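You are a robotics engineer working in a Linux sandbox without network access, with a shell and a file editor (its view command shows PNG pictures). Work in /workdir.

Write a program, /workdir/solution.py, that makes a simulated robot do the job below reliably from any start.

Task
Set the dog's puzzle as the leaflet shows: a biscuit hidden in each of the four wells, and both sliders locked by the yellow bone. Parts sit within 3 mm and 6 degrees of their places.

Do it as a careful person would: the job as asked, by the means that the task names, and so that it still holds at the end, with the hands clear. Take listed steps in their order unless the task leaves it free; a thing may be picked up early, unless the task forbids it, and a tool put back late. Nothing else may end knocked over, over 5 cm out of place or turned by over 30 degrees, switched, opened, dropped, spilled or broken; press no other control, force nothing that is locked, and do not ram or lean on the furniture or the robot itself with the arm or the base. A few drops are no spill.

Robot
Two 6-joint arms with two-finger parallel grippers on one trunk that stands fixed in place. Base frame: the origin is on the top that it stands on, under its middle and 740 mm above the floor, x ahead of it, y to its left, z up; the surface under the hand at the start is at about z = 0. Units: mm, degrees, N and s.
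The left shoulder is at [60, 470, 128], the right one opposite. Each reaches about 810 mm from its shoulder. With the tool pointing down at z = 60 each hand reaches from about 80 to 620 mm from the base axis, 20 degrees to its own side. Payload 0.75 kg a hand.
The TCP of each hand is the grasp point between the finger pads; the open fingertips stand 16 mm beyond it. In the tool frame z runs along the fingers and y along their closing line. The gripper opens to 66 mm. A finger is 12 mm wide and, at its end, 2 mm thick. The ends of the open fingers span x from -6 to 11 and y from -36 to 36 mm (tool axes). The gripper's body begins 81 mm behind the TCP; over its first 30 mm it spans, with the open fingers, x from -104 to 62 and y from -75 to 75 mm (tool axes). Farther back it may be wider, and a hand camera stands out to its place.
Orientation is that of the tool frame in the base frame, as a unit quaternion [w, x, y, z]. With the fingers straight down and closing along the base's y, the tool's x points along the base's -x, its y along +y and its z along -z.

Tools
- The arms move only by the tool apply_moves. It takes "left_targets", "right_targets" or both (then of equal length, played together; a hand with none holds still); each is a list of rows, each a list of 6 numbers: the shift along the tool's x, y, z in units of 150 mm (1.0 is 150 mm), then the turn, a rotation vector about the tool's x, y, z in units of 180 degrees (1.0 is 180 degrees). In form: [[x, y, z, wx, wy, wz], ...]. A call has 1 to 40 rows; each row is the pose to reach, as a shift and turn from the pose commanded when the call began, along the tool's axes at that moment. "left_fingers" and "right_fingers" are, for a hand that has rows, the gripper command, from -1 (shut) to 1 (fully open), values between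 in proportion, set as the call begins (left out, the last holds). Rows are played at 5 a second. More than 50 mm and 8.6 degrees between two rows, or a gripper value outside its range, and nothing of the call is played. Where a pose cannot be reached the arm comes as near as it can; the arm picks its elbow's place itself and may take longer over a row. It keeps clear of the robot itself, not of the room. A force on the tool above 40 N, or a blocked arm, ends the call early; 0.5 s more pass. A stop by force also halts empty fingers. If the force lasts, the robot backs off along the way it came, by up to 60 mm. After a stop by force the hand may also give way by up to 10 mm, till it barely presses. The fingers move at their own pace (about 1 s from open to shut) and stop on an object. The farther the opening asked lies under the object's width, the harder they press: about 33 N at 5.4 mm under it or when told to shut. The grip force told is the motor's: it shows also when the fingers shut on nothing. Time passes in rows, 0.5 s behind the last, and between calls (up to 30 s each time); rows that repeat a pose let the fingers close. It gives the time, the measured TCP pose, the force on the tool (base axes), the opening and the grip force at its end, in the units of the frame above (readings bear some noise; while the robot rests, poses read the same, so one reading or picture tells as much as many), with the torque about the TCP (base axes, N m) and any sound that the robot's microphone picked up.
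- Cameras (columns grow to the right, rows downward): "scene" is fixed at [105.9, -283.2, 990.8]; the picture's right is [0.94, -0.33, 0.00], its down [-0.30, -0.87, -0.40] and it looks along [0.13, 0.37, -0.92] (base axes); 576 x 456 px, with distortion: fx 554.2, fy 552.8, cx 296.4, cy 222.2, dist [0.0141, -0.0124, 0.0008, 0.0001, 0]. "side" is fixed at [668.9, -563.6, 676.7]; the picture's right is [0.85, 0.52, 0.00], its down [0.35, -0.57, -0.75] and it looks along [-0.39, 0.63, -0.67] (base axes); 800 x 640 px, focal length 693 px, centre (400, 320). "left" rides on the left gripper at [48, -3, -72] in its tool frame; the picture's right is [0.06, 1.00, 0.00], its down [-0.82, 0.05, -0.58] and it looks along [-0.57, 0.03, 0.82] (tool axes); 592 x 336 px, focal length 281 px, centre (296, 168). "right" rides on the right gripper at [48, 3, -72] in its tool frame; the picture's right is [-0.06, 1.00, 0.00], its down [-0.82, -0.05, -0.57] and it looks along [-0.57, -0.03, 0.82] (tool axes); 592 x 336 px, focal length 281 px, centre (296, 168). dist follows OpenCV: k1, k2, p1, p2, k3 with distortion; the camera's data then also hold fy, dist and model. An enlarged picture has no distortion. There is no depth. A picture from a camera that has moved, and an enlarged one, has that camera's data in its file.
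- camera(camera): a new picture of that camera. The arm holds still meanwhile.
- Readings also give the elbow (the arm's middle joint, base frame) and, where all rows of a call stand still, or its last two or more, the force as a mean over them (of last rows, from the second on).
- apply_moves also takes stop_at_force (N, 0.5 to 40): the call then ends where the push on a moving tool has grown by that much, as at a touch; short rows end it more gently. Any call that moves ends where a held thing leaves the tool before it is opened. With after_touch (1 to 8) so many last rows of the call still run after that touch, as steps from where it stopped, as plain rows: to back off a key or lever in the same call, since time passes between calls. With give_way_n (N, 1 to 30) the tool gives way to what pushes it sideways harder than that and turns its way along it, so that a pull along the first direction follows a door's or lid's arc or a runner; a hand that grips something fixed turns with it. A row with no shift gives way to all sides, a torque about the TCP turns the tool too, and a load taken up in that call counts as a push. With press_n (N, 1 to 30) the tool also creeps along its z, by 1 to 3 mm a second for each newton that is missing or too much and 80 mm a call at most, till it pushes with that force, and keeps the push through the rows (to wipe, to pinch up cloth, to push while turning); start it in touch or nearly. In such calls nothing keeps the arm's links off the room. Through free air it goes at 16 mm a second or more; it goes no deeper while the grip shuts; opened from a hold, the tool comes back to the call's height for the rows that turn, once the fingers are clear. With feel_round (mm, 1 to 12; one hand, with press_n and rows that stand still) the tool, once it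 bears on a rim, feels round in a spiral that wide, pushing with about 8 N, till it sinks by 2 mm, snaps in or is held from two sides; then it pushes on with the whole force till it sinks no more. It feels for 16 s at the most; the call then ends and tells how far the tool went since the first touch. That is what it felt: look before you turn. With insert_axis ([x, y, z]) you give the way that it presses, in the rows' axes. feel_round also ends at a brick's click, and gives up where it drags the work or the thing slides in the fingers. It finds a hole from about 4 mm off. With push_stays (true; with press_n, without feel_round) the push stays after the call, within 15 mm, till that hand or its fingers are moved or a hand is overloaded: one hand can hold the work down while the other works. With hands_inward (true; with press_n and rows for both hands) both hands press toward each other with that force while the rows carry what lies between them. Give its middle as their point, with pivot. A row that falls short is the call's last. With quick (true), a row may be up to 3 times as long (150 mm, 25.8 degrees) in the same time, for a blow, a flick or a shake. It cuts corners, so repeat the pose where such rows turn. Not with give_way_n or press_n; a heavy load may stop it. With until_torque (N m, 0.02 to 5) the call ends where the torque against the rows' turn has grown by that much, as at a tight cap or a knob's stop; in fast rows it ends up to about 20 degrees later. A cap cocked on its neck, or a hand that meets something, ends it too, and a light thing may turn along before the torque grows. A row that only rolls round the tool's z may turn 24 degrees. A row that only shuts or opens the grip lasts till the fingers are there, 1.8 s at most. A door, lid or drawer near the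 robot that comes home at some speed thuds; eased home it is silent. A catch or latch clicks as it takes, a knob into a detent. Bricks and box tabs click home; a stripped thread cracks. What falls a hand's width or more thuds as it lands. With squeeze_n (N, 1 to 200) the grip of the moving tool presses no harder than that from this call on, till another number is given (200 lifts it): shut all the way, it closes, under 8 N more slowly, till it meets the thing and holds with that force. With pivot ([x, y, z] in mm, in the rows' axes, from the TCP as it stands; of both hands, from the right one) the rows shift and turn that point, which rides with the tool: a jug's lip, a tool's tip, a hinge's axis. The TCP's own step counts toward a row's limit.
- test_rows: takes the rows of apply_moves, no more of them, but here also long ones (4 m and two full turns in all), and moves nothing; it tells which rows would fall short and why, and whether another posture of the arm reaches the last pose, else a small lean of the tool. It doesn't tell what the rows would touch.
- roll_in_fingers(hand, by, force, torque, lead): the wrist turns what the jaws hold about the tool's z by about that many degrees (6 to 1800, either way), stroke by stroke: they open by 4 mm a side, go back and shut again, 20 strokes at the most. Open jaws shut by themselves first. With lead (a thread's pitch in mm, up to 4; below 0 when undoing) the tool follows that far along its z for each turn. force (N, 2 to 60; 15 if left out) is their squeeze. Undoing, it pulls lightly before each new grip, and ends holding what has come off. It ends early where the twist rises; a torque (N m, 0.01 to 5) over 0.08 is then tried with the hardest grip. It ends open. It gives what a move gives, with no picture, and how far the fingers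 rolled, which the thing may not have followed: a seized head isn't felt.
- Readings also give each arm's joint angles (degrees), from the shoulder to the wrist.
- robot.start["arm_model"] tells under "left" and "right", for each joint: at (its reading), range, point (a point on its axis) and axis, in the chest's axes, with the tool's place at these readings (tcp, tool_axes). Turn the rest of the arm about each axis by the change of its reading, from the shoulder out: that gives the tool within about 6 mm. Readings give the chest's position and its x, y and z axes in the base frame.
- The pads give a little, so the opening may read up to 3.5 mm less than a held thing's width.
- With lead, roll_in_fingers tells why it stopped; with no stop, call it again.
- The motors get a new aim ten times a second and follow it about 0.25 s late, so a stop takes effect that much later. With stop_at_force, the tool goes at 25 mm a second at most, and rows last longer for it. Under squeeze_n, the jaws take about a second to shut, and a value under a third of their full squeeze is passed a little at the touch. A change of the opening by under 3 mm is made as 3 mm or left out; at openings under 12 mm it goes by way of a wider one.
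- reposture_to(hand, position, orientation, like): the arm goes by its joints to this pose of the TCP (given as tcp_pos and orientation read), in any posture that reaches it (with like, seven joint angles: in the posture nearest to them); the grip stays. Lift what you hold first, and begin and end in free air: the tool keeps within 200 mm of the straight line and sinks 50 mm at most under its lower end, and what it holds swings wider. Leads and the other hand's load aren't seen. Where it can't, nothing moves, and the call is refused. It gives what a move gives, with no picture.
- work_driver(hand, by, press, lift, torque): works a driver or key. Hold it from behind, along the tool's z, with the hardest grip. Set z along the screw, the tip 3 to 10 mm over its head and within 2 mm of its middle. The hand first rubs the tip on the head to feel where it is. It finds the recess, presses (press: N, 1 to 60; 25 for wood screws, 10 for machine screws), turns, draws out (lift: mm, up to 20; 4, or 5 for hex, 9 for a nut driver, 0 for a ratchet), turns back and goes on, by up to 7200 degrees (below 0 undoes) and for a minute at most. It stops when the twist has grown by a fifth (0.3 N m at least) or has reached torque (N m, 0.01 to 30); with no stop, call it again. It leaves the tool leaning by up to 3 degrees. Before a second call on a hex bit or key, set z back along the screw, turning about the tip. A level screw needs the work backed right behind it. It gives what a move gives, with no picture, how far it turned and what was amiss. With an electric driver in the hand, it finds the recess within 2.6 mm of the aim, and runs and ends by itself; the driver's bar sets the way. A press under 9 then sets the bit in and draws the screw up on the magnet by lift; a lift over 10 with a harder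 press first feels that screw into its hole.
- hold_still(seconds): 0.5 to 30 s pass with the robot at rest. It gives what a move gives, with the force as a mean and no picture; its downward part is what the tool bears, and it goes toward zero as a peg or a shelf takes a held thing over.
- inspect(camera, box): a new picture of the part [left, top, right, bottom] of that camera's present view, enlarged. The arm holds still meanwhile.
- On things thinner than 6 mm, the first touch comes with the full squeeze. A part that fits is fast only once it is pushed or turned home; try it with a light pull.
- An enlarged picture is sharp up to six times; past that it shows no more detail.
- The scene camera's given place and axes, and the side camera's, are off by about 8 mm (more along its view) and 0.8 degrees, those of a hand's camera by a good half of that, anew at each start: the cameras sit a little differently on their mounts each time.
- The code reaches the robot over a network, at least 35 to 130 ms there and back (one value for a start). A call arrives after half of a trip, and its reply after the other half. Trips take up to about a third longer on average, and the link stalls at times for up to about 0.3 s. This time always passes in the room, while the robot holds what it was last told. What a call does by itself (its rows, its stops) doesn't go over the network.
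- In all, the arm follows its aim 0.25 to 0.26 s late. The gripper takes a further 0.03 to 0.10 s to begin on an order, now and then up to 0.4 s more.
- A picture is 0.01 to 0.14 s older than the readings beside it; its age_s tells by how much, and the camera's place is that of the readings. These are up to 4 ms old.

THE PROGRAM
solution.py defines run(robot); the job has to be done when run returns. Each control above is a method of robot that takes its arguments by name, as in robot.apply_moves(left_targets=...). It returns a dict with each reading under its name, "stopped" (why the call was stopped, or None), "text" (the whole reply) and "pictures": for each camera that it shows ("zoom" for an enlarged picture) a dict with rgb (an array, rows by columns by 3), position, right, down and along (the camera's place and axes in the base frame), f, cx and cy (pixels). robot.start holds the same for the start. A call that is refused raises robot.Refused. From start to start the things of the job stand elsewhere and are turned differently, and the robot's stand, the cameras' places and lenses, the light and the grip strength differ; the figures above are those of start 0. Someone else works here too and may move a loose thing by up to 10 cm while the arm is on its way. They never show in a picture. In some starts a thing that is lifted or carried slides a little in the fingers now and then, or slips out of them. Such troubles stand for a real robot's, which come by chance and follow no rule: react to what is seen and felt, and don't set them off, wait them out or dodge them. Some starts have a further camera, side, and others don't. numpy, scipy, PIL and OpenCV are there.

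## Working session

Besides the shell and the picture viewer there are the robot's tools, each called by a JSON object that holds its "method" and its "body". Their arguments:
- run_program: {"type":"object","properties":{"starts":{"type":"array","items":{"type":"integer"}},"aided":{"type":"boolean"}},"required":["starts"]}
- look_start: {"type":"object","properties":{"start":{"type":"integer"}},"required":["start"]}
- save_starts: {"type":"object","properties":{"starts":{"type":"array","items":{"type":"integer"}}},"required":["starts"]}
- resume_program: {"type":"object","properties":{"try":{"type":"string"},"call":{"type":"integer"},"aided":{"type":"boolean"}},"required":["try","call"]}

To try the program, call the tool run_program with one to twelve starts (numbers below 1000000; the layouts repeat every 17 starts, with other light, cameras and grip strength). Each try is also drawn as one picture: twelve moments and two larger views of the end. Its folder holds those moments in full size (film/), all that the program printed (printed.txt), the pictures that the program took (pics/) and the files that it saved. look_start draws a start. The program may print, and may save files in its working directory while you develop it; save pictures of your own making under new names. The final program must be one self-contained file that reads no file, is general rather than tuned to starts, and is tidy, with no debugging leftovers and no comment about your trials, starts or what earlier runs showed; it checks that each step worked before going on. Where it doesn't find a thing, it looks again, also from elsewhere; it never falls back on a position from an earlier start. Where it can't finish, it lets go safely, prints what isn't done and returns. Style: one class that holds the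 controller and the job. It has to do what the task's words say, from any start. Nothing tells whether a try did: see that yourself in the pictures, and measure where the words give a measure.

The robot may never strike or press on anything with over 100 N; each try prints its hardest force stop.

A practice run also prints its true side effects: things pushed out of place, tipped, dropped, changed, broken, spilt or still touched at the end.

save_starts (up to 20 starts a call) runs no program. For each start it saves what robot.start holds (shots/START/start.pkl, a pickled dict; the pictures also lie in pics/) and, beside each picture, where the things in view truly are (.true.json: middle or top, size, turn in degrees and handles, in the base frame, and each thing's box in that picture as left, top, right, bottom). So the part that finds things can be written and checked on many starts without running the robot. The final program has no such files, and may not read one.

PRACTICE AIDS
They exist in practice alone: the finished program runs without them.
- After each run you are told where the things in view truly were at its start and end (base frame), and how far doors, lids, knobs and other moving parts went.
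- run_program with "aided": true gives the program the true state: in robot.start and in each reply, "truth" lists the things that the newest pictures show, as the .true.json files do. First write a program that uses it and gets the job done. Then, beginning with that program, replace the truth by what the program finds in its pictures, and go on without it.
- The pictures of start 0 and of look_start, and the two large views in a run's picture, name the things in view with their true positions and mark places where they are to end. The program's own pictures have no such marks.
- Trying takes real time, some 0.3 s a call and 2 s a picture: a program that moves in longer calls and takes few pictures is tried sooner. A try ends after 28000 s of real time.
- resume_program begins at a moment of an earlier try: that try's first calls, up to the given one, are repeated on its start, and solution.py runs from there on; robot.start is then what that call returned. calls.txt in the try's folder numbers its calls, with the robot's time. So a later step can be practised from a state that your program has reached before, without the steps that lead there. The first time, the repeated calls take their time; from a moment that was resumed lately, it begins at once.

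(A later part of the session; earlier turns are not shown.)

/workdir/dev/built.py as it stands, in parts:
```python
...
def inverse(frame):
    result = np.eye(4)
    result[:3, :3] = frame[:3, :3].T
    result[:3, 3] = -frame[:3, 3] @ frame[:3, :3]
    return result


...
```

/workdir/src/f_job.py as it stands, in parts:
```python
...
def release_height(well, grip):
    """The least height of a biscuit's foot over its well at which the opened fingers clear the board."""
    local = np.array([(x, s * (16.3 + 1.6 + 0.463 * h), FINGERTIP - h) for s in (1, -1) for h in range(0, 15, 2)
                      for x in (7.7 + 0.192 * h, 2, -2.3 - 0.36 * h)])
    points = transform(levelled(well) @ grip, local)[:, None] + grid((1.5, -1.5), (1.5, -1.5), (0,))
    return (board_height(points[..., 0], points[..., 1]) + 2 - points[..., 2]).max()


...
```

```bash
cd /workdir && cat src/d_arm.py src/e_control.py
```

```text
# ---------------------------------------------------------------- the arms

JOINTS = [0, 1, 3, 4, 5, 6]
AXES = np.array([-Z, Y, Y, -X, Y, -X])
FLANGE = pose(turn=Y * np.pi / 2)
FULL_OPENING = 66.0
STIFFNESS = np.array([43, 265, 227, 10.4, 37, 10.4]) * 1000
# How far a joint's aim leads the joint while it turns backward and forward, and the least turn worth asking for.
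USUAL_LEAD = np.array([[-0.12, -2.1, -0.45, -0.15, -1.15, -0.2], [0.12, 0.4, 0.9, 0.15, -0.55, 0.2]]) * DEG
LEAST_TURN = np.array([0.05, 0.25, 0.12, 0.15, 0.12, 0.3]) * DEG
# Spread of the errors in an arm's readings: one offset for each joint, then a shift and a turn of the tool.
ERROR_SPREAD = np.r_[np.array([1.5, 0.35, 0.4, 3, 1.5, 2.5]) * DEG, 1.2, 0.3, 0.5, np.full(3, 0.25 * DEG)]


def arm_of(start, side):
    model = start['arm_model'][side]
    points = np.array(model['point'])[JOINTS] + start['chest position']
    at, shoulder = np.array(model['at'])[JOINTS] * DEG, points[1]
    upper, fore, outward = points[2] - shoulder, points[4] - points[2], np.cross(model['axis'][1], Z)
    rise, slope = np.arctan2(upper[2], upper @ outward), np.arctan2(fore[2], fore @ outward)
    return Record(side=side, shoulder=shoulder, upper=np.linalg.norm(upper), fore=np.linalg.norm(fore),
                  hand=np.linalg.norm(np.array(model['tcp']) + start['chest position'] - points[4]),
                  zero=np.array([0, -rise - at[1], rise - slope - at[2], 0, 0, 0]),
                  limits=np.array([model['range'][i] for i in JOINTS]).T * DEG, errors=np.zeros(12),
                  lead=USUAL_LEAD.copy(), held=None, parked=False)


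def links(arm, joints):
    frames = [pose(arm.shoulder)]
    for length, axis, angle in zip((0, 0, arm.upper, arm.fore, 0, 0), AXES, joints + arm.zero):
        frames.append(frames[-1] @ pose(X * length, axis * angle))
    return frames[1:] + [frames[-1] @ pose(X * arm.hand) @ FLANGE]


def tool_of(arm, joints):
    return links(arm, joints)[-1]


def stretch(arm, tool):
    return np.linalg.norm(tool[:3, 3] - arm.hand * tool[:3, 2] - arm.shoulder) / (arm.upper + arm.fore)


def joints_of(arm, tool):
    """Joint angles for a tool pose, elbow up; the arm comes out straight where the pose is too far."""
    x, y, z = tool[:3, 3] - arm.hand * tool[:3, 2] - arm.shoulder
    span, bearing, pitch = np.sqrt(x * x + y * y + z * z), np.arctan2(y, x), np.arctan2(z, np.hypot(x, y))
    rise, slope = (pitch + s * np.arccos(np.clip((a * a + span * span - b * b) / (2 * a * span), -1, 1))
                   for s, a, b in ((1, arm.upper, arm.fore), (-1, arm.fore, arm.upper)))
    wrist = rotation(Y * slope) @ rotation(-Z * bearing) @ tool[:3, :3] @ FLANGE[:3, :3].T
    return np.array([-bearing, -rise, rise - slope, -np.arctan2(wrist[1, 0], -wrist[2, 0]),
                     np.arccos(np.clip(wrist[0, 0], -1, 1)), -np.arctan2(wrist[0, 1], wrist[0, 2])]) - arm.zero


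def true_tool(arm, read_joints, errors):
    return tool_of(arm, read_joints + errors[:6]) @ pose(errors[6:9], errors[9:])


def joints_for(arm, tool):
    """What the joints must read for the tool truly to be there."""
    return joints_of(arm, tool @ inverse(pose(arm.errors[6:9], arm.errors[9:]))) - arm.errors[:6]


def jacobian_of(arm, joints, point):
    frames = np.array(links(arm, joints + arm.errors[:6])[:6])
    axes = np.einsum('nij,nj->ni', frames[:, :3, :3], AXES)
    return np.vstack([np.cross(axes, point - frames[:, :3, 3]).T, axes.T])


def within_reach(arm, tool, joints):
    room = np.minimum(joints - arm.limits[0], arm.limits[1] - joints).min()
    return stretch(arm, tool) < 0.975 and room > 7 * DEG and joints[4] > 15 * DEG


def pointing_down(point, yaw, lean=0.0):
    """A tool pose whose fingers lean toward yaw, with the camera on the other side."""
    return pose(point, Z * yaw) @ pose(turn=Y * (np.pi - lean))


def course(arm, start, end, pace):
    """Joint angles along a straight line of the tool, pace mm a row at most, easing in and out."""
    first, last = tool_of(arm, start)[:3, 3], tool_of(arm, end)[:3, 3]
    length = max(np.linalg.norm(last - first), 260 * abs(end - start).max())
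    count = max(2, int(np.ceil(1.3 * length / pace)))
    path = []
    for share in np.arange(1, count) / count:
        share -= 0.3 * np.sin(2 * np.pi * share) / (2 * np.pi)
        joints = start + (end - start) * share
        tool, point = tool_of(arm, joints), first + (last - first) * share
        swing = wrapped(np.angle(complex(*(point - arm.shoulder)[:2]) / complex(*(tool[:3, 3] - arm.shoulder)[:2])))
        tool = pose(turn=Z * swing) @ tool
        tool[:3, 3] = point
        path.append(joints + wrapped(joints_of(arm, tool) - joints))
    return path + [end]


def calibrated(arms, sightings, board):
    """Both arms' reading errors and the board's pose that best explain the sightings (arm, joints, fit in the tool)."""
    def solve(moved_at):
        spread = np.r_[ERROR_SPREAD, ERROR_SPREAD, 40, 40, 5 * DEG, 60, 60, 20 * DEG]

        def board_of(values, index):
            x, y, yaw = values[24:27] + values[27:] * (index >= moved_at)
            return board @ pose((x, y, 0), Z * yaw)

        def misses(values):
            rows = [values / spread]
            for index, (arm, joints, fit) in enumerate(sightings):
                errors = values[:12] if arm is arms[0] else values[12:24]
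                miss = difference(true_tool(arm, joints, errors) @ fit.pose, board_of(values, index))
                noise = 2 * fit.doubt + np.diag(np.square(spread_of(0.4, 0.4, 0.1, 0.12)))
                rows.append(np.linalg.solve(np.linalg.cholesky(noise), miss))
            return np.concatenate(rows)

        values = np.zeros(len(spread))
        for _ in range(4):
            now = misses(values)
            slopes = np.array([(misses(values + step) - now) * 1000 for step in np.diag(spread) / 1000]).T
            values -= spread * np.linalg.lstsq(slopes, now, rcond=None)[0]
        return np.square(misses(values)).sum(), values, board_of(values, len(sightings) - 1)

    best = solve(len(sightings))
    if best[0] > 15 * len(sightings):
        best = min([best] + [solve(index) for index in range(1, len(sightings))], key=lambda result: result[0])
    return best[1][:24].reshape(2, 12), best[2]


# ---------------------------------------------------------------- room to move

def hand_points(opening):
    """Points on the gripper in the tool frame, each with the room that it needs."""
    fingers = [(x, s * (opening / 2 + y), FINGERTIP - h, 2 + 0.08 * h) for s in (1, -1) for h in (0, 12, 25, 45, 66)
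               for x in (7.7 + 0.192 * h, -2.3 - 0.36 * h) for y in (0.1 * h, 1.6 + 0.463 * h)]
    body = np.vstack([grid((-35, 15, 62), (-75, -38, 0, 38, 75), (-81, -140), (10,)),
                      grid((-112, -72), (-24, 0, 24), (-84, -135), (10,)), [(0, 0, -200, 55)]])
    return np.vstack([fingers, body])


def post_distance(points, posts):
    """Distance of each point from the nearest of some upright cylinders (x, y, radius, height)."""
    beside = np.linalg.norm(points[:, None, :2] - posts[:, :2], axis=2) - posts[:, 2]
    return np.maximum(beside, points[:, None, 2] - posts[:, 3]).min(1)


def board_distance(points, board):
    x, y, z = transform(inverse(board), points).T
    return np.maximum(np.maximum(abs(x) - 105, abs(y) - 92), z - RAIL_TOP)


def leaflet_distance(points, leaflet):
    x, y, z = transform(inverse(leaflet), points).T
    before_face = (z * LEAFLET_TOP[1] - y * LEAFLET_TOP[2]) / np.linalg.norm(LEAFLET_TOP)
    return np.max([abs(x) - LEAFLET_HALF, before_face, y - LEAFLET_DEPTH, z - LEAFLET_TOP[2]], axis=0) - 8


# ---------------------------------------------------------------- the controller and the job

YAWS = np.arange(24) * 15 * DEG
LEANS = np.array([0, 10, -10, 20, -20, 30]) * DEG
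SLANT, ASIDE = 7 * DEG, 3.5
CRUISE = 68.0


class PuzzleSetter:
    """A step that meets with a setback raises RuntimeError; the hand then lets go and the step begins anew."""

    def __init__(self, robot):
        self.robot = robot
        self.arms = [arm_of(robot.start, side) for side in ('left', 'right')]
        self.cameras = {name: Record(table=table_colour(picture), frame=camera_pose(picture))
                        for name, picture in robot.start['pictures'].items() if name in ('scene', 'side')}
        self.board = self.leaflet = None
        self.loose, self.placed = [], []
        for arm in self.arms:
            arm.table = table_colour(robot.start['pictures'][arm.side])
            self.take_readings(arm, robot.start)
            arm.aim = arm.joints + USUAL_LEAD.mean(0)

    # ------------------------------------------------------------ moving

    def take_readings(self, arm, reply):
        arm.opening = reply[arm.side + '_width']
        self.locate(arm, pose_of_quaternion(reply[arm.side + '_tcp_pos'], reply[arm.side + '_orientation']))

    def locate(self, arm, read):
        arm.joints = joints_of(arm, read)
        arm.tool = true_tool(arm, arm.joints, arm.errors)

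    def send(self, arm, aims, **options):
        """Plays joint aims as rows."""
        steps, before = [], arm.aim
        for aim in aims:
            gap = difference(tool_of(arm, before), tool_of(arm, aim))
            count = 1 + int(max(np.linalg.norm(gap[:3]) / 46, np.linalg.norm(gap[3:]) / (8 * DEG)))
            steps += [before + (aim - before) * (i + 1) / count for i in range(count)]
            before = aim
        for first in range(0, len(steps), 40):
            batch, start = steps[first:first + 40], tool_of(arm, arm.aim)
            rows = [(difference(start, tool_of(arm, aim)) / np.repeat((150, np.pi), 3)).tolist() for aim in batch]
            reply = self.robot.apply_moves(**{arm.side + '_targets': rows}, **options)
            self.take_readings(arm, reply)
            arm.aim, arm.parked = batch[-1], False
            if reply['stopped']:
                arm.aim = arm.joints.copy()
                raise RuntimeError(f'the {arm.side} hand was stopped: {reply["stopped"]}')

    def set_fingers(self, arm, opening, squeeze=200):
        command = float(np.clip(2 * opening / FULL_OPENING - 1, -1, 1))
        self.send(arm, [arm.aim], squeeze_n=squeeze, **{arm.side + '_fingers': command})
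        for _ in range(4):
            before = arm.opening
            if abs(before - opening) < 1.5:
                break
            self.send(arm, [arm.aim])
            if abs(arm.opening - before) < 0.3:
                break

    def follow(self, arm, path, force=None):
        """Takes the joints along a path, aiming ahead of each by what its friction needs; force is for work in touch."""
        path, joints = np.array(path), np.arange(6)
        moving = abs(path - arm.joints).max(0) > LEAST_TURN
        forward, before, aims, push = path[-1] > arm.joints, arm.joints, [], 0
        if force is not None:
            push = force @ jacobian_of(arm, path[-1], tool_of(arm, path[-1])[:3, 3])[:3] / STIFFNESS
            moving |= abs(push) > LEAST_TURN
        for point in path:
            forward = np.where(abs(point - before) > 0.1 * LEAST_TURN, point > before, forward)
            aims.append(np.where(moving, point + arm.lead[forward.astype(int), joints] + push, arm.aim))
            before = point
        self.send(arm, aims + aims[-1:])
        if force is None:
            change = np.clip(arm.aim - arm.joints - arm.lead[forward.astype(int), joints], -DEG, DEG) * moving
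            arm.lead += change * np.where(np.array([~forward, forward]), 0.8, 0.3)
            arm.lead[1] = np.maximum(arm.lead[1], arm.lead[0] + 0.5 * (USUAL_LEAD[1] - USUAL_LEAD[0]))

    def glide(self, arm, tool, pace=25.0, force=None):
        goal = joints_for(arm, tool)
        if stretch(arm, tool) > 0.992 or abs(goal[5] - arm.joints[5]) > np.pi or (abs(goal) > 174 * DEG).any():
            raise RuntimeError(f'the {arm.side} hand cannot reach that far')
        self.follow(arm, course(arm, arm.joints, goal, pace), force)

    def settle(self, arm, tool, flat, height, point=FINGERTIP * Z):
        """Brings a point of the tool to within flat and height of its place, sparing the sticky shoulder if it can."""
        goal = transform(tool, point)
        for _ in range(8):
            here = transform(arm.tool, point)
            miss = np.r_[goal - here, rotation_vector(tool[:3, :3] @ arm.tool[:3, :3].T)]
            if np.hypot(miss[0], miss[1]) < flat and abs(miss[2]) < height and np.linalg.norm(miss[3:]) < 1.5 * DEG:
                return True
            if np.linalg.norm(miss[:3]) > 7 or np.linalg.norm(miss[3:]) > 2.5 * DEG:
                self.glide(arm, tool, 10)
                continue
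            weights = np.array([1, 1, 0.6, 40, 40, 60])
            slopes = np.vstack([jacobian_of(arm, arm.joints, here) * weights[:, None], np.diag([3, 120, 15, 8, 5, 3])])
            turn = np.linalg.lstsq(slopes, np.r_[miss * weights, np.zeros(6)], rcond=None)[0]
            self.follow(arm, [arm.joints + turn / 2, arm.joints + turn])
        return False

    def room(self, arm, tool, opening, ignore=None):
        """By how much the gripper and its load clear everything but the ignored part, beyond what they need."""
        local = hand_points(opening)
        if arm.held:
            load = transform(arm.held.grip, turned(((arm.held.kind.radius, 0),), count=8))
            local = np.vstack([local, np.c_[load, np.full(len(load), 2)]])
        points = transform(tool, local[:, :3])
        posts = [(0, 0, 50, 60), (0, 0, 36, 400)]
        posts += [(*other.shoulder[:2], *size) for other in self.arms for size in ((105, 25), (78, 190))]
        things = [(part.kind, part.pose) for part in self.loose if part is not ignore]
        things += [(part.kind, self.board @ part.pose) for part in self.placed if part is not ignore]
        posts += [(*at[:2, 3], radius, at[2, 3] + height) for kind, at in things for radius, height in kind.posts]
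        distance = np.minimum(post_distance(points, np.array(posts)), points[:, 2] + 12 * (local[:, 3] < 4))
        if self.board is not None and not (ignore is not None and any(ignore is part for part in self.placed)):
            distance = np.minimum(distance, board_distance(points, self.board))
        if self.leaflet:
            distance = np.minimum(distance, leaflet_distance(points, self.leaflet.pose))
        return (distance - local[:, 3]).min()

    def depth(self, arm, tool):
        """How far below the TCP the fingertips or their load reach."""
        points = transform(arm.held.grip, np.vstack(arm.held.kind.solids)) if arm.held else FINGERTIP * Z[None]
        return tool[2, 3] - transform(tool, points)[:, 2].min()

    def rise(self, arm, height):
        """Goes straight up till nothing of the hand or its load is lower than height."""
        lift = height + self.depth(arm, arm.tool) - arm.tool[2, 3]
        if lift > 6:
            tool = raised(arm.tool, lift)
            while stretch(arm, tool) > 0.98:
                tool[:2, 3] -= 3 * unit(tool[:2, 3] - arm.shoulder[:2])
            self.glide(arm, tool, 18)

    def travel(self, arm, tool):
        """Goes over everything to a pose in free air, by way of the middle of the arm's range if need be."""
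        for other in self.arms:
            if other is not arm and not other.parked and arm.parked is not None:
                self.park(other)
        self.rise(arm, CRUISE + 25 * (board_distance(arm.tool[None, :3, 3] * (1, 1, 0), self.board)[0] < 30)
                  if self.board is not None else CRUISE)
        start, end, pace = arm.joints, joints_for(arm, tool), 28 if arm.held else 40
        routes = [[]]
        for lift in (25, 50):
            routes.append([joints_for(arm, raised(frame, lift)) for frame in (arm.tool, tool)
                           if stretch(arm, raised(frame, lift)) < 0.975])
        for radius, height, share in grid((400, 300), (150, 210), (0.5, 0.2, 0.8)):
            bearing = -(start[0] + share * (end[0] - start[0]))
            point = np.r_[arm.shoulder[:2] + radius * np.array([np.cos(bearing), np.sin(bearing)]), height]
            middle = joints_for(arm, pointing_down(point, bearing))
            routes.append([np.r_[middle[:5], joints[5]] for joints in (start, end)])
        best, need = None, min(self.room(arm, arm.tool, arm.opening), self.room(arm, tool, arm.opening), 12) - 2
        for route in routes:
            stops = [start] + route + [end]
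            path = [joints for a, b in zip(stops, stops[1:]) for joints in course(arm, a, b, pace)]
            room = min(self.room(arm, true_tool(arm, joints, arm.errors), arm.opening) for joints in path)
            if best is None or room > best[0]:
                best = (room, path)
            if room >= need:
                break
        if best[0] < min(need, 0) - 5:
            raise RuntimeError(f'the {arm.side} hand finds no free way')
        self.follow(arm, best[1])

    def park(self, arm, bearing=8 * DEG):
        bearing *= np.sign(arm.shoulder[1])
        point = arm.shoulder + (200 * np.cos(bearing), 200 * np.sin(bearing), 135)
        arm.parked = None
        self.travel(arm, pointing_down(point, bearing))
        arm.parked = True

    # ------------------------------------------------------------ looking

    def look(self, arm):
        picture = self.robot.camera(camera=arm.side)['pictures'][arm.side]
        self.locate(arm, camera_pose(picture) @ inverse(arm.given_mount))
        view = view_of(picture, arm.table, arm.tool @ arm.mount)
        view.hidden = silhouette(view, arm.tool, [finger_solid(arm.opening, side) for side in (1, -1)])
        return view

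    def without(self, view, things):
        """The view with some things, each a pose and its solids, counted as hidden."""
        hidden = view.hidden.copy()
        for frame, solids in things:
            if min(transform(inverse(view.frame) @ frame, solid)[:, 2].max() for solid in solids) > 0:
                hidden |= grown(silhouette(view, frame, solids), 1)
        return Record(**{**vars(view), 'hidden': hidden})

    def on_board(self, but=None):
        return [(self.board @ part.pose, part.kind.solids) for part in self.placed
                if part is not but and part.kind is not BISCUIT]

    def measure_mount(self, arm):
        self.set_fingers(arm, FULL_OPENING)
        self.send(arm, [arm.aim] * 3)
        picture = self.robot.camera(camera=arm.side)['pictures'][arm.side]
        arm.given_mount = inverse(tool_of(arm, arm.joints)) @ camera_pose(picture)
        fit = fit_mount(view_of(picture, arm.table, arm.given_mount), arm.opening)
        arm.mount = inverse(fit.pose) @ arm.given_mount
        return fit.share > 0.9

    def track_board(self, arm, view):
        """Updates the board's pose from a hand's view; tells whether the view shows it well enough."""
        load = [(arm.tool @ arm.held.grip, arm.held.kind.solids)] if arm.held else []
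        for spread, reaches in ((spread_of(2, 0.7, 0.25, 1), (6, 4, 3, 2, 2)), (spread_of(8, 1, 0.3, 4), (20, 14, 9, 6, 4, 2, 2))):
            fit = fit_board(self.without(view, load + self.on_board()), levelled(self.board), spread, reaches)
            if fit.share > 0.8 and fit.count > 50:
                break
        else:
            fit = find_board(self.without(view, load), self.board[:3, 3], 120, spread_of(30, 1, 0.3, 8))
            if not fit or fit.share < 0.75 or fit.count < 120:
                return False
        self.board = fit.pose
        return True

    def notice(self, view, sureness):
        """Updates the list of loose parts from a view."""
        fixed = [(self.board, [BOARD_SOLID])] + self.on_board()
        view = self.without(view, fixed + ([(self.leaflet.pose, [LEAFLET_SOLID])] if self.leaflet else []))
        bare = ((view.saturation < 0.2) & (robot_pixels(view) == 0)).astype(np.uint8)
        for kind in KINDS:
            seen = [Record(kind=kind, pose=fit.pose, view=view) for fit in find_parts(view, kind, 0, sureness)
                    if -150 < fit.pose[0, 3] < 800 and abs(fit.pose[1, 3]) < 650
                    and np.linalg.norm(fit.pose[:3, 3] - view.frame[:3, 3]) < 0.9 * view.f * kind.radius / 4]
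            for part in [part for part in self.loose if part.kind is kind]:
                again = [other for other in seen if np.linalg.norm(other.pose[:2, 3] - part.pose[:2, 3]) < 22]
                if again:
                    part.pose, part.view = again[0].pose, view
                    seen.remove(again[0])
                elif sample(bare, project(view, part.pose, turned(((7, 8),), count=6))).all():
                    self.forget(part)
            self.loose += seen
            mine = [part for part in self.loose if part.kind is kind]
            used = [part for part in self.placed + [arm.held for arm in self.arms] if part and part.kind is kind]
            for part in sorted(mine, key=lambda part: part.view is view)[:max(0, len(mine) + len(used) - kind.count)]:
                self.forget(part)

    def forget(self, part):
        self.loose = [other for other in self.loose if other is not part]

    def fixed_view(self, name):
        camera = self.cameras[name]
        return view_of(self.robot.camera(camera=name)['pictures'][name], camera.table, camera.frame)

    def survey(self, register=False):
        """Looks over the table with the arms parked; register sets the fixed cameras by the board as the hands saw it."""
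        for arm in self.arms:
            if not arm.parked:
                self.park(arm)
        for name in sorted(self.cameras, reverse=True):
            camera, view = self.cameras[name], self.fixed_view(name)
            fit = find_board(view, np.array([280.0, 0.0]), 400, spread_of(30, 15, 1, 5))
            if fit and fit.count > 250:
                gap = difference(fit.pose, self.board) if register else np.full(6, np.inf)
                if np.hypot(gap[0], gap[1]) > 50 or abs(gap[5]) > 4 * DEG:
                    self.board = levelled(fit.pose)
                view.frame = camera.frame = levelled(self.board) @ inverse(fit.pose) @ view.frame
            leaflet = find_leaflet(view)
            if leaflet.score > (0.9 * self.leaflet.score if self.leaflet else 0.65):
                self.leaflet = leaflet
            if self.board is not None:
                self.notice(view, 4)

    def viewpoint(self, arm, point, roll, distance, lean):
        """A free tool pose that brings a point into the clear part of the hand camera's view, or as near as may be."""
        bearing = np.arctan2(*(point - arm.shoulder)[1::-1])
        tool = pointing_down(point, bearing + roll, lean)
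        tool = tool @ pose(-np.array([15, 0, distance]))
        for _ in range(40):
            if within_reach(arm, tool, joints_for(arm, tool)) and stretch(arm, tool) < 0.93 and \
                    self.room(arm, tool, FULL_OPENING) > 25:
                return tool
            tool[:3, 3] += 10 * unit(arm.shoulder + (250, 0, 80) - tool[:3, 3])
        return None

    def calibrate(self):
        """Finds the errors in both arms' readings by looking at the board from several sides."""
        sightings, start = [], self.board
        for arm in self.arms:
            for roll, distance, lean in ((-70, 125, 5), (0, 170, 18), (70, 125, 5), (0, 110, -5), (-30, 150, 25)):
                if sum(other is arm for other, _, _ in sightings) >= 3:
                    break
                tool = self.viewpoint(arm, transform(self.board, BOARD_TOP * Z), roll * DEG, distance, lean * DEG)
                if tool is None:
                    continue
                self.travel(arm, tool)
                fit = find_board(self.look(arm), self.board[:3, 3], 130, spread_of(30, 15, 4, 8))
                if fit and fit.share > 0.8 and fit.count > 150:
                    fit.pose = inverse(arm.tool) @ fit.pose
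                    sightings.append((arm, arm.joints, fit))
                    errors, self.board = calibrated(self.arms, sightings, start)
                    for each, own in zip(self.arms, errors):
                        each.errors = own
                        self.locate(each, tool_of(each, each.joints))

    def prepare(self):
        for arm in self.arms:
            self.park(arm)
            self.measure_mount(arm)
        self.survey()
        self.calibrate()
        self.survey(register=True)
```

```bash
cd /workdir && cat src/f_job.py dev/debug.py dev/lib.py build.py
```

```text
    # ------------------------------------------------------------ planning

    def strain(self, arm, tool, opening, ignore, lift):
        """How awkward a pose is to work in and to come down to from lift above; infinite where it can't be done."""
        above = raised(tool, lift)
        joints = joints_for(arm, tool)
        if not (within_reach(arm, tool, joints) and within_reach(arm, above, joints_for(arm, above))):
            return np.inf
        room = min(self.room(arm, frame, opening, ignore) for frame in (tool, above))
        if room < 0:
            return np.inf
        return ((max(0, stretch(arm, tool) - 0.8) / 0.06) ** 2 + (max(0, abs(joints[5]) - 120 * DEG) / (20 * DEG)) ** 2
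                + (joints[3] / (40 * DEG)) ** 2 + (max(0, 8 - room) / 4) ** 2)

    def strains(self, arm, kind, frames, ignore, lift, gap):
        """The strain of handling a part at all of these poses, for each yaw and lean of the grip."""
        table = np.full((len(YAWS), len(LEANS)), np.inf)
        for i, j in np.ndindex(table.shape):
            if thickness(kind, YAWS[i]):
                opening, grip = min(thickness(kind, YAWS[i]) + gap, FULL_OPENING), grip_pose(kind, YAWS[i], LEANS[j])
                table[i, j] = max(self.strain(arm, frame @ grip, opening, ignore, lift) for frame in frames)
        return table + (LEANS / (22 * DEG)) ** 2

    def strains_at_place(self, arm, kind, place):
        future = Record(kind=kind, pose=place.rest)
        self.placed.append(future)
        frames = [levelled(self.board) @ frame for frame in place.stops]
        table = self.strains(arm, kind, frames, future, 40, 8)
        self.placed.pop()
        if kind is BISCUIT:
            for i, j in np.ndindex(table.shape):
                table[i, j] += (release_height(place.rest, grip_pose(kind, YAWS[i], LEANS[j])) - FLOOR + 6) / 2
        return table

    def plan(self, kind, places):
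        """The easiest way to get a loose part to one of the places: straight, or first to a spot between the arms."""
        parts = [part for part in self.loose if part.kind is kind]
        picks = [(arm, part, self.strains(arm, kind, [part.pose], part, 60, 24)) for arm in self.arms for part in parts]
        puts = [(arm, place, self.strains_at_place(arm, kind, place)) for arm in self.arms for place in places]
        shifts = range(0, len(YAWS), round(kind.period / YAWS[1]) or 1)
        options = [paired(arm, part, pick, place, put, shifts) for arm, part, pick in picks
                   for other, place, put in puts if other is arm]
        best = min(options, key=lambda option: option.cost)
        if best.cost > 13:
            arm, part, pick = min(picks, key=lambda entry: entry[2].min())
            other, _, put = min(puts, key=lambda entry: entry[2].min())
            for spot in self.spots(arm, other, part):
                relay = paired(arm, part, pick, None, self.strains(arm, kind, [spot], part, 60, 16), range(len(YAWS)))
                relay.spot = spot
                relay.cost += put.min() + self.strains(other, kind, [spot], part, 60, 24).min() + 8
                best = min(best, relay, key=lambda option: option.cost)
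        if best.cost == np.inf:
            raise RuntimeError(f'neither hand can bring a {kind.name} to its place')
        return best

    def spots(self, arm, other, part):
        """Free spots on the table that both arms reach with most ease."""
        points = np.c_[grid(np.arange(130, 480, 20), np.arange(-300, 301, 20))]
        points = np.c_[points, np.zeros(len(points))]
        posts = [(0, 0, 90, 100)] + [(*thing.pose[:2, 3], thing.kind.radius, 100) for thing in self.loose if thing is not part]
        room = np.minimum(post_distance(points, np.array(posts)), board_distance(points, self.board))
        if self.leaflet:
            room = np.minimum(room, leaflet_distance(points, self.leaflet.pose) - 40)
        room -= part.kind.radius
        far = np.max([np.linalg.norm(points[:, :2] - each.shoulder[:2], axis=1) for each in (arm, other)], axis=0)
        cost = np.where(room > 12, np.maximum(far, 400) - 1.5 * np.minimum(room, 35), np.inf)
        return [pose(points[i]) for i in np.argsort(cost)[:9:3] if cost[i] < np.inf]

    # ------------------------------------------------------------ handling

    def refit(self, view, part, reach):
        """Fits a part that stands on the table once more, from close by."""
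        fit = fit_part(view, part.kind, levelled(part.pose), spread_of(10, 0.8, 0.3, 10 if part.kind.period else 0.1), reach)
        if fit.share < 0.6 or fit.match < 0.7:
            raise RuntimeError(f'the {part.kind.name} is no longer where it was')
        part.pose = fit.pose

    def pick(self, plan):
        arm, part, kind = plan.arm, plan.part, plan.part.kind
        grip, planned = grip_pose(kind, plan.yaw, plan.lean), part.pose
        span = thickness(kind, plan.yaw)
        self.set_fingers(arm, FULL_OPENING)
        self.travel(arm, raised(planned @ grip, CRUISE + 12 - kind.tips))
        view = self.look(arm)
        self.notice(view, 1.0)
        if not kind.period:
            part.pose = part.pose @ pose(turn=Z * (heading(planned) - heading(part.pose)))
        gap = difference(planned, part.pose)
        if not any(part is other for other in self.loose) or np.hypot(gap[0], gap[1]) > 20:
            raise RuntimeError(f'the {kind.name} has been moved')
        if kind.period:
            part.pose = part.pose @ pose(turn=-Z * kind.period * round(gap[5] / kind.period))
            if abs(wrapped(gap[5], kind.period)) > 15 * DEG:
                raise RuntimeError(f'the {kind.name} is turned otherwise')
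        self.glide(arm, raised(part.pose @ grip, kind.height + 12 - kind.tips), 14)
        self.refit(self.look(arm), part, 5)
        self.set_fingers(arm, min(span + 24, FULL_OPENING))
        self.settle(arm, raised(part.pose @ grip, kind.height + 12 - kind.tips), 3, 6)
        self.glide(arm, part.pose @ grip, 7)
        self.refit(self.look(arm), part, 3)
        self.settle(arm, part.pose @ grip, 1.2, 1.3)
        self.set_fingers(arm, 0, kind.squeeze)
        if not span - 6 < arm.opening < span + 3:
            raise RuntimeError(f'the fingers missed the {kind.name}')
        self.refit(self.look(arm), part, 3)
        self.forget(part)
        arm.held = Record(kind=kind, grip=inverse(arm.tool) @ part.pose, span=arm.opening)

    def check_grip(self, arm, view):
        """Sees how the part now sits in the fingers."""
        held = arm.held
        if arm.opening < held.span - 6:
            raise RuntimeError(f'the {held.kind.name} has slipped out')
        if held.kind is BISCUIT:
            return
        turn = 1 if held.kind.period else 0.01
        for spread, reach in ((spread_of(0.5, 0.5, 0.7, 0.7 * turn), 1), (spread_of(4, 4, 8, 8 * turn), 7)):
            fit = fit_part(view, held.kind, arm.tool @ held.grip, spread, reach)
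            if fit.share > 0.8:
                held.grip = inverse(arm.tool) @ fit.pose
                return
        raise RuntimeError(f'the {held.kind.name} has shifted in the fingers')

    def holding(self, arm, frame):
        """The tool's pose that has its load at a pose in the board's frame."""
        return self.board @ frame @ inverse(arm.held.grip)

    def load_on_board(self, arm):
        return inverse(self.board) @ arm.tool @ arm.held.grip

    def align(self, arm, frame, flat, height):
        """Brings the load to a pose in the air over the board, by sight."""
        for attempt in range(4):
            view = self.look(arm)
            self.check_grip(arm, view)
            before = self.board
            if not self.track_board(arm, view):
                raise RuntimeError('the board is out of sight')
            if np.linalg.norm(transform(before, frame[:3, 3]) - transform(self.board, frame[:3, 3])) > 15:
                raise RuntimeError('the board has been moved')
            miss = frame[:3, 3] - self.load_on_board(arm)[:3, 3]
            if attempt and np.hypot(miss[0], miss[1]) < 1.3 * flat and abs(miss[2]) < 1.3 * height:
                return
            self.settle(arm, self.holding(arm, frame), flat, height, arm.held.grip[:3, 3])

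    def let_go(self, arm, gap):
        self.set_fingers(arm, arm.held.span + gap)
        arm.held = None

    def drop_biscuit(self, arm, well):
        low = release_height(well, inverse(inverse(well) @ well @ arm.held.grip))
        self.align(arm, raised(well, FLOOR + 6 - WELL_FLOOR), 1.0, 3)
        self.glide(arm, self.holding(arm, raised(well, low - WELL_FLOOR)), 4)
        self.settle(arm, self.holding(arm, raised(well, low - WELL_FLOOR)), 1.8, 1.5, arm.held.grip[:3, 3])
        self.let_go(arm, 6)

    def insert(self, arm, goal):
        """Sets the load into its recess: lower edge first, slid against the wall, then laid flat."""
        kind = arm.held.kind
        ways = {SLIDER.name: [Y, -Y], ROUND_COVER.name: [rotation(Z * yaw) @ X for yaw in YAWS[::3]]}.get(
            kind.name, list(grid((1, -1), (1, -1), (0,))))
        rim = (RAIL_TOP if kind in (SLIDER, BONE) else BOARD_TOP) - FLOOR

        def slanted(way, shift, height, share=1.0):
            frame = pose(turn=np.cross(Z, unit(way)) * SLANT * share) @ goal
            frame[:3, 3] = goal[:3, 3] + way * shift + Z * height
            return frame

        def ease(way):
            tool = self.holding(arm, slanted(way, -ASIDE, rim + 8))
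            joints = joints_for(arm, tool)
            return (not within_reach(arm, tool, joints)) + stretch(arm, tool) + 0.05 * tilt(tool @ pose(turn=X * np.pi))

        way = min(ways, key=ease)
        self.align(arm, slanted(way, -ASIDE, rim + 8), 1.0, 3)
        down = -3 * Z
        stages = [(np.full(3, -ASIDE), 6.5, 1), (np.full(3, 2.5), 5.5, 1), (np.full(3, 2.0), 3, 1), (np.full(3, 0.5), 0, 0)]
        if kind is BONE:
            stages = [(np.full(3, -ASIDE), 11.5, 1), (np.array([2.5, -ASIDE, 0]), 10.5, 1),
                      (np.array([1.5, -ASIDE, 0]), 6.5, 1)] + stages[1:]
        for shift, height, share in stages:
            self.glide(arm, self.holding(arm, slanted(way, shift, height, share)), 4, down)
            self.trace(arm, goal, 'stage', way)
        at = self.load_on_board(arm)
        return abs(at[2, 3] - FLOOR) < 2.5 and tilt(at) < 4 * DEG

    def slide(self, arm, goal, rest):
        for beyond in (2.0, 4.0, 6.0):
            end = goal.copy()
            end[0, 3] = rest[0, 3] + np.sign(rest[0, 3]) * beyond
            self.glide(arm, self.holding(arm, end), 7, -1.5 * Z)
            view = self.look(arm)
            self.check_grip(arm, view)
            self.track_board(arm, view)
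            self.trace(arm, end, 'slide', None)
            if abs(self.load_on_board(arm)[0, 3]) > SLIDER_X + 0.2:
                return

    def trace(self, arm, goal, tag, way):
        pass

    def bring(self, kind, places):
        plan = self.plan(kind, places)
        arm = plan.arm
        self.pick(plan)
        turn = pose(turn=Z * plan.turn)
        if plan.place is None:
            tool = plan.spot @ turn @ inverse(arm.held.grip)
            self.travel(arm, raised(tool, CRUISE))
            self.check_grip(arm, self.look(arm))
            tool = plan.spot @ turn @ inverse(arm.held.grip)
            self.glide(arm, raised(tool, 10), 12)
            self.glide(arm, tool, 4, -2 * Z)
            self.loose.append(Record(kind=kind, pose=levelled(arm.tool @ arm.held.grip), view=None))
            self.let_go(arm, 16)
            return None
        goal = plan.place.stops[0] @ turn
        above = raised(goal, CRUISE + 5 - goal[2, 3])
        self.travel(arm, self.holding(arm, above))
        if kind is BISCUIT:
            self.drop_biscuit(arm, plan.place.rest @ turn)
        else:
            for _ in range(3):
                if self.insert(arm, goal):
                    break
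                self.rise(arm, RAIL_TOP + 10)
            else:
                raise RuntimeError(f'the {kind.name} does not go in')
            if kind is SLIDER:
                self.slide(arm, goal, plan.place.rest)
            self.let_go(arm, 12)
        self.placed.append(Record(kind=kind, pose=plan.place.rest))
        self.rise(arm, CRUISE + 12)
        self.set_fingers(arm, FULL_OPENING)
        self.track_board(arm, self.look(arm))
        return plan.place

    def run(self):
        self.prepare()
        wells = [Record(rest=pose((*at, WELL_FLOOR)), stops=[pose((*at, FLOOR - 5))]) for at in WELLS]
        gap = pose((0, CHANNEL_Y, FLOOR))
        steps = [(BISCUIT, wells)] * 4
        steps += [(SLIDER, [Record(rest=end, stops=[gap, end])]) for end in (pose((s * SLIDER_X, CHANNEL_Y, FLOOR)) for s in (-1, 1))]
        steps += [(kind, [Record(rest=at, stops=[at])]) for kind, at in
                  ((BONE, gap), (ROUND_COVER, pose((*ROUND_AT, FLOOR))), (SQUARE_COVER, pose((*SQUARE_AT, FLOOR))))]
        for kind, places in steps:
            for attempt in range(6):
                try:
                    if not any(part.kind is kind for part in self.loose):
                        self.survey()
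                    place = self.bring(kind, places)
                except RuntimeError as setback:
                    print(setback)
                    if any(arm.held for arm in self.arms):
                        return
                    continue
                if place:
                    places[:] = [other for other in places if other is not place]
                    break
        for arm in self.arms:
            self.park(arm)


def grip_pose(kind, yaw, lean):
    """The tool's pose in the frame of a part that it takes."""
    return pointing_down(Z * (kind.tips + 6), yaw, lean) @ pose((-1.5, 0, 6 - FINGERTIP))


def release_height(well, grip):
    """The least height of a biscuit's foot over its well at which the opened fingers clear the board."""
    local = np.array([(x, s * (16.3 + 1.6 + 0.463 * h), FINGERTIP - h) for s in (1, -1) for h in range(0, 15, 2)
                      for x in (7.7 + 0.192 * h, 2, -2.3 - 0.36 * h)])
    points = transform(levelled(well) @ grip, local)[:, None] + grid((1.5, -1.5), (1.5, -1.5), (0,))
    return (board_height(points[..., 0], points[..., 1]) + 2 - points[..., 2]).max()


def paired(arm, part, pick, place, put, shifts):
    """The best grip for taking a part and putting it down, turned by one of the shifts that leave it the same."""
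    costs = np.array([pick + np.roll(put, -shift, axis=0) for shift in shifts])
    k, i, j = np.unravel_index(costs.argmin(), costs.shape)
    return Record(arm=arm, part=part, place=place, yaw=YAWS[i], lean=LEANS[j], turn=YAWS[shifts[k]], cost=costs.min())


def run(robot):
    PuzzleSetter(robot).run()
import pickle, traceback, time, functools
_LOG=[]; _CALLS=[0]; _T=[0]; _TRUTH=[None]
def _f(v,n=1): return '['+' '.join(f'{x:.{n}f}' for x in np.ravel(v))+']'
def _show(d): return _f(np.r_[d[:3],d[3:]/DEG])
def _say(*a):
    _TXT.append(f'{_CALLS[0]:4d} {_T[0]:6.1f} '+' '.join(str(x) for x in a))
_TXT=[]
class _Proxy:
    def __init__(s,r): s._r=r; s.start=r.start; s.Refused=r.Refused; _TRUTH[0]=r.start.get('truth')
    def __getattr__(s,n):
        def call(**k):
            _CALLS[0]+=1; r=getattr(s._r,n)(**k); _T[0]=r.get('t',_T[0])
            if r.get('pictures') and r.get('truth'): _TRUTH[0]=r['truth']
            if r.get('stopped'): _say('STOPPED',r['stopped'],'|',r['text'][:600].replace('\n',' / '))
            return r
        return call
def _wrap(name,after=None,before=None):
    old=getattr(PuzzleSetter,name)
    def new(s,*a,**k):
        if before: before(s,*a,**k)
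        try: r=old(s,*a,**k)
        except RuntimeError as e:
            if not hasattr(e,'said'): e.said=1; _say('SETBACK in',name,':',e)
            raise
        if after: after(s,r,*a,**k)
        return r
    setattr(PuzzleSetter,name,new)
def _trace(s,arm,goal,tag,way=None):
    at=s.load_on_board(arm); _say('   ',tag,'at',_f(at[:3,3]-goal[:3,3]),'rot',_f(rotation_vector(at[:3,:3]@goal[:3,:3].T)/DEG),'way',None if way is None else _f(way),'lead',_f((arm.aim-arm.joints)/DEG))
PuzzleSetter.trace=_trace
def _keep(s,view,arm):
    _LOG.append(dict(call=_CALLS[0],side=arm.side,frame=view.frame,tool=arm.tool,opening=arm.opening,table=arm.table,board=s.board,held=arm.held and (arm.held.kind.name,arm.held.grip),placed=[(p.kind.name,p.pose) for p in s.placed],loose=[(p.kind.name,p.pose) for p in s.loose]))
_wrap('look',_keep)
_wrap('plan',lambda s,p,*a:_say('PLAN',p.part.kind.name,p.arm.side,_f(p.part.pose[:2,3],0),'->',_f((p.place.rest if p.place else p.spot)[:2,3],0),'RELAY'*(p.place is None),'yaw %.0f lean %.0f turn %.0f cost %.1f'%(p.yaw/DEG,p.lean/DEG,p.turn/DEG,p.cost)))
_wrap('pick',lambda s,r,p:_say('  picked span',p.arm.opening,'grip err',_show(difference(inverse(grip_pose(p.part.kind,p.yaw,p.lean)),p.arm.held.grip))))
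_S=[0]
_wrap('settle',lambda s,r,arm,tool,flat,h,point=FINGERTIP*Z:_say('    settle',r,_CALLS[0]-_S[0],'calls miss',_f(transform(arm.tool,point)-transform(tool,point)),_f(rotation_vector(arm.tool[:3,:3]@tool[:3,:3].T)/DEG)),lambda *a,**k:_S.__setitem__(0,_CALLS[0]))
_wrap('glide',lambda s,r,arm,tool,pace=25,force=None:force is None and _say('      glide',pace,'miss',_f(transform(arm.tool,FINGERTIP*Z)-transform(tool,FINGERTIP*Z)),'stretch %.2f'%stretch(arm,tool)))
_G=[0]
_wrap('check_grip',lambda s,r,arm,view:arm.held and _say('    grip change',_show(difference(_G[0],arm.held.grip)),arm.opening),lambda s,arm,view:_G.__setitem__(0,arm.held.grip))
_B=[0]
_wrap('track_board',lambda s,r,*a,**k:_say('    board',r,_show(difference(_B[0],s.board))),lambda s,*a,**k:_B.__setitem__(0,levelled(s.board)))
_wrap('calibrate',lambda s,r:[_say('CAL',a.side,_f(a.errors[:6]/DEG),_show(a.errors[6:])) for a in s.arms])
_wrap('survey',lambda s,r,**k:_say('SURVEY board',s.board is not None and _f([*s.board[:2,3],heading(s.board)/DEG]),'leaflet',s.leaflet and _f([*s.leaflet.pose[:2,3],heading(s.leaflet.pose)/DEG,s.leaflet.score]),[p.kind.name[:2]+_f(p.pose[:2,3],0) for p in s.loose]))
for _n in ('travel','align','insert','bring'):
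    if hasattr(PuzzleSetter,_n): _wrap(_n)
_fp=fit_part
def fit_part(view,kind,start,spread,reach,prior=None):
    f=_fp(view,kind,start,spread,reach,prior)
    if spread[0]<30: _say('      fit',kind.name,'share %.2f n %d match %.2f seen %.2f'%(f.share,f.count,f.match,f.seen),_show(difference(start,f.pose)))
    return f
_fb=fit_board
def fit_board(view,start,spread,reaches):
    f=_fb(view,start,spread,reaches)
    if spread[0]<30: _say('      boardfit share %.2f n %d'%(f.share,f.count),_show(np.sqrt(np.diag(f.doubt))))
    return f
_run=run
def run(robot):
    t=time.process_time()
    try: _run(_Proxy(robot))
    except Exception: print(traceback.format_exc()[-1500:])
    _say('END cpu %.0f'%(time.process_time()-t)); print(_TXT[-1])
    open('trace.txt','w').write('\n'.join(_TXT)+'\n'); pickle.dump(_LOG,open('looks.pkl','wb'))
import sys,pickle,glob,json,time
sys.path.insert(0,'/workdir')
import build
open('/workdir/dev/built.py','w').write(build.source())
from built import *
from PIL import Image
np.set_printoptions(precision=2,suppress=True,linewidth=200,sign=' ',floatmode='fixed')
def dots(im,pix,col=(255,0,0),r=14):
    for p in pix:
        if abs(p).max()<3000: cv2.circle(im,(int(p[0]*16),int(p[1]*16)),r,col,-1,cv2.LINE_AA,4)
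    return im
def sheet(ims,cols=3,out='/workdir/pics/m.png',scale=1):
    h=max(i.shape[0] for i in ims); w=max(i.shape[1] for i in ims)
    W=Image.new('RGB',(w*cols,h*((len(ims)+cols-1)//cols)))
    for j,i in enumerate(ims): W.paste(Image.fromarray(i),((j%cols)*w,(j//cols)*h))
    if scale!=1: W=W.resize((int(W.width*scale),int(W.height*scale)),Image.LANCZOS)
    W.save(out)
def show(d): return np.r_[d[:3],d[3:]/DEG]
def truth(i):
    T={}
    for f in glob.glob(f'/workdir/shots/{i}/pics/*.true.json'):
        for t in json.load(open(f))['things']: T[t['name'],tuple(t['centre'])]=t
    return list(T.values())
import glob,sys
def source(extra=()):
    return ''.join(open(f).read() for f in sorted(glob.glob('/workdir/src/*.py')))+''.join('\n\n'+open(f).read() for f in extra)
if __name__=='__main__':
    s=source(sys.argv[1:]); compile(s,'solution.py','exec'); open('/workdir/solution.py','w').write(s); print(len(s.splitlines()),'lines')
```

```bash
cd /workdir && python3 - <<'E'
import re
p='src/f_job.py'; s=open(p).read()
s=s.replace("release_height(well, inverse(inverse(well) @ well @ arm.held.grip))","release_height(well, inverse(arm.held.grip))")
open(p,'w').write(s)
p='src/e_control.py'; s=open(p).read()
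s=s.replace("                    seen.remove(again[0])\n","                    seen = [other for other in seen if other is not again[0]]\n")
open(p,'w').write(s)
E
python3 build.py dev/debug.py
```

```text
1337 lines
```

{"method": "run_program", "body": {"starts": [0], "aided": true}}

```text
start 0: the program ran to its end; ended at 227 s after 154 calls; force stops 0; side effects: puzzle slider0 is still touched; picture: runs/008_start0/film.png
truly, at the start (base frame, mm): dog puzzle board middle [356.0, 23.0, 21.0], turned -84.0 degrees; dog biscuit middle [188.0, 38.0, 8.0], turned -76.0 degrees; dog biscuit middle [165.0, 224.0, 8.0], turned 82.0 degrees; dog biscuit middle [162.0, 106.0, 8.0], turned 42.0 degrees; dog biscuit middle [262.0, 236.0, 8.0], turned 154.0 degrees; blue slider middle [369.0, 212.0, 18.0], turned 172.0 degrees; blue slider middle [378.0, -181.0, 18.0], turned -9.0 degrees; yellow bone block middle [193.0, -121.0, 17.0], turned 39.0 degrees; red round cover middle [471.0, -257.0, 26.0], turned 173.0 degrees; green square cover middle [506.0, 126.0, 20.0], turned -180.0 degrees; leaflet middle [645.0, 67.0, 133.0], turned -90.0 degrees
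truly, at the end (base frame, mm): dog puzzle board middle [356.0, 23.0, 21.0], turned -84.0 degrees; dog biscuit middle [321.0, -38.0, 17.0], turned -130.0 degrees; dog biscuit middle [396.0, 78.0, 17.0], turned 105.0 degrees; dog biscuit middle [407.0, -25.0, 17.0], turned 10.0 degrees; dog biscuit middle [311.0, 73.0, 17.0], turned 141.0 degrees; blue slider middle [309.0, 74.0, 47.0], turned 96.0 degrees; blue slider middle [378.0, -181.0, 18.0], turned -9.0 degrees; yellow bone block middle [193.0, -121.0, 17.0], turned 39.0 degrees; red round cover middle [471.0, -257.0, 26.0], turned 173.0 degrees; green square cover middle [506.0, 126.0, 20.0], turned -180.0 degrees; leaflet middle [645.0, 67.0, 133.0], turned -90.0 degrees
the slider has shifted in the fingers
 154  226.8 END cpu 12
```

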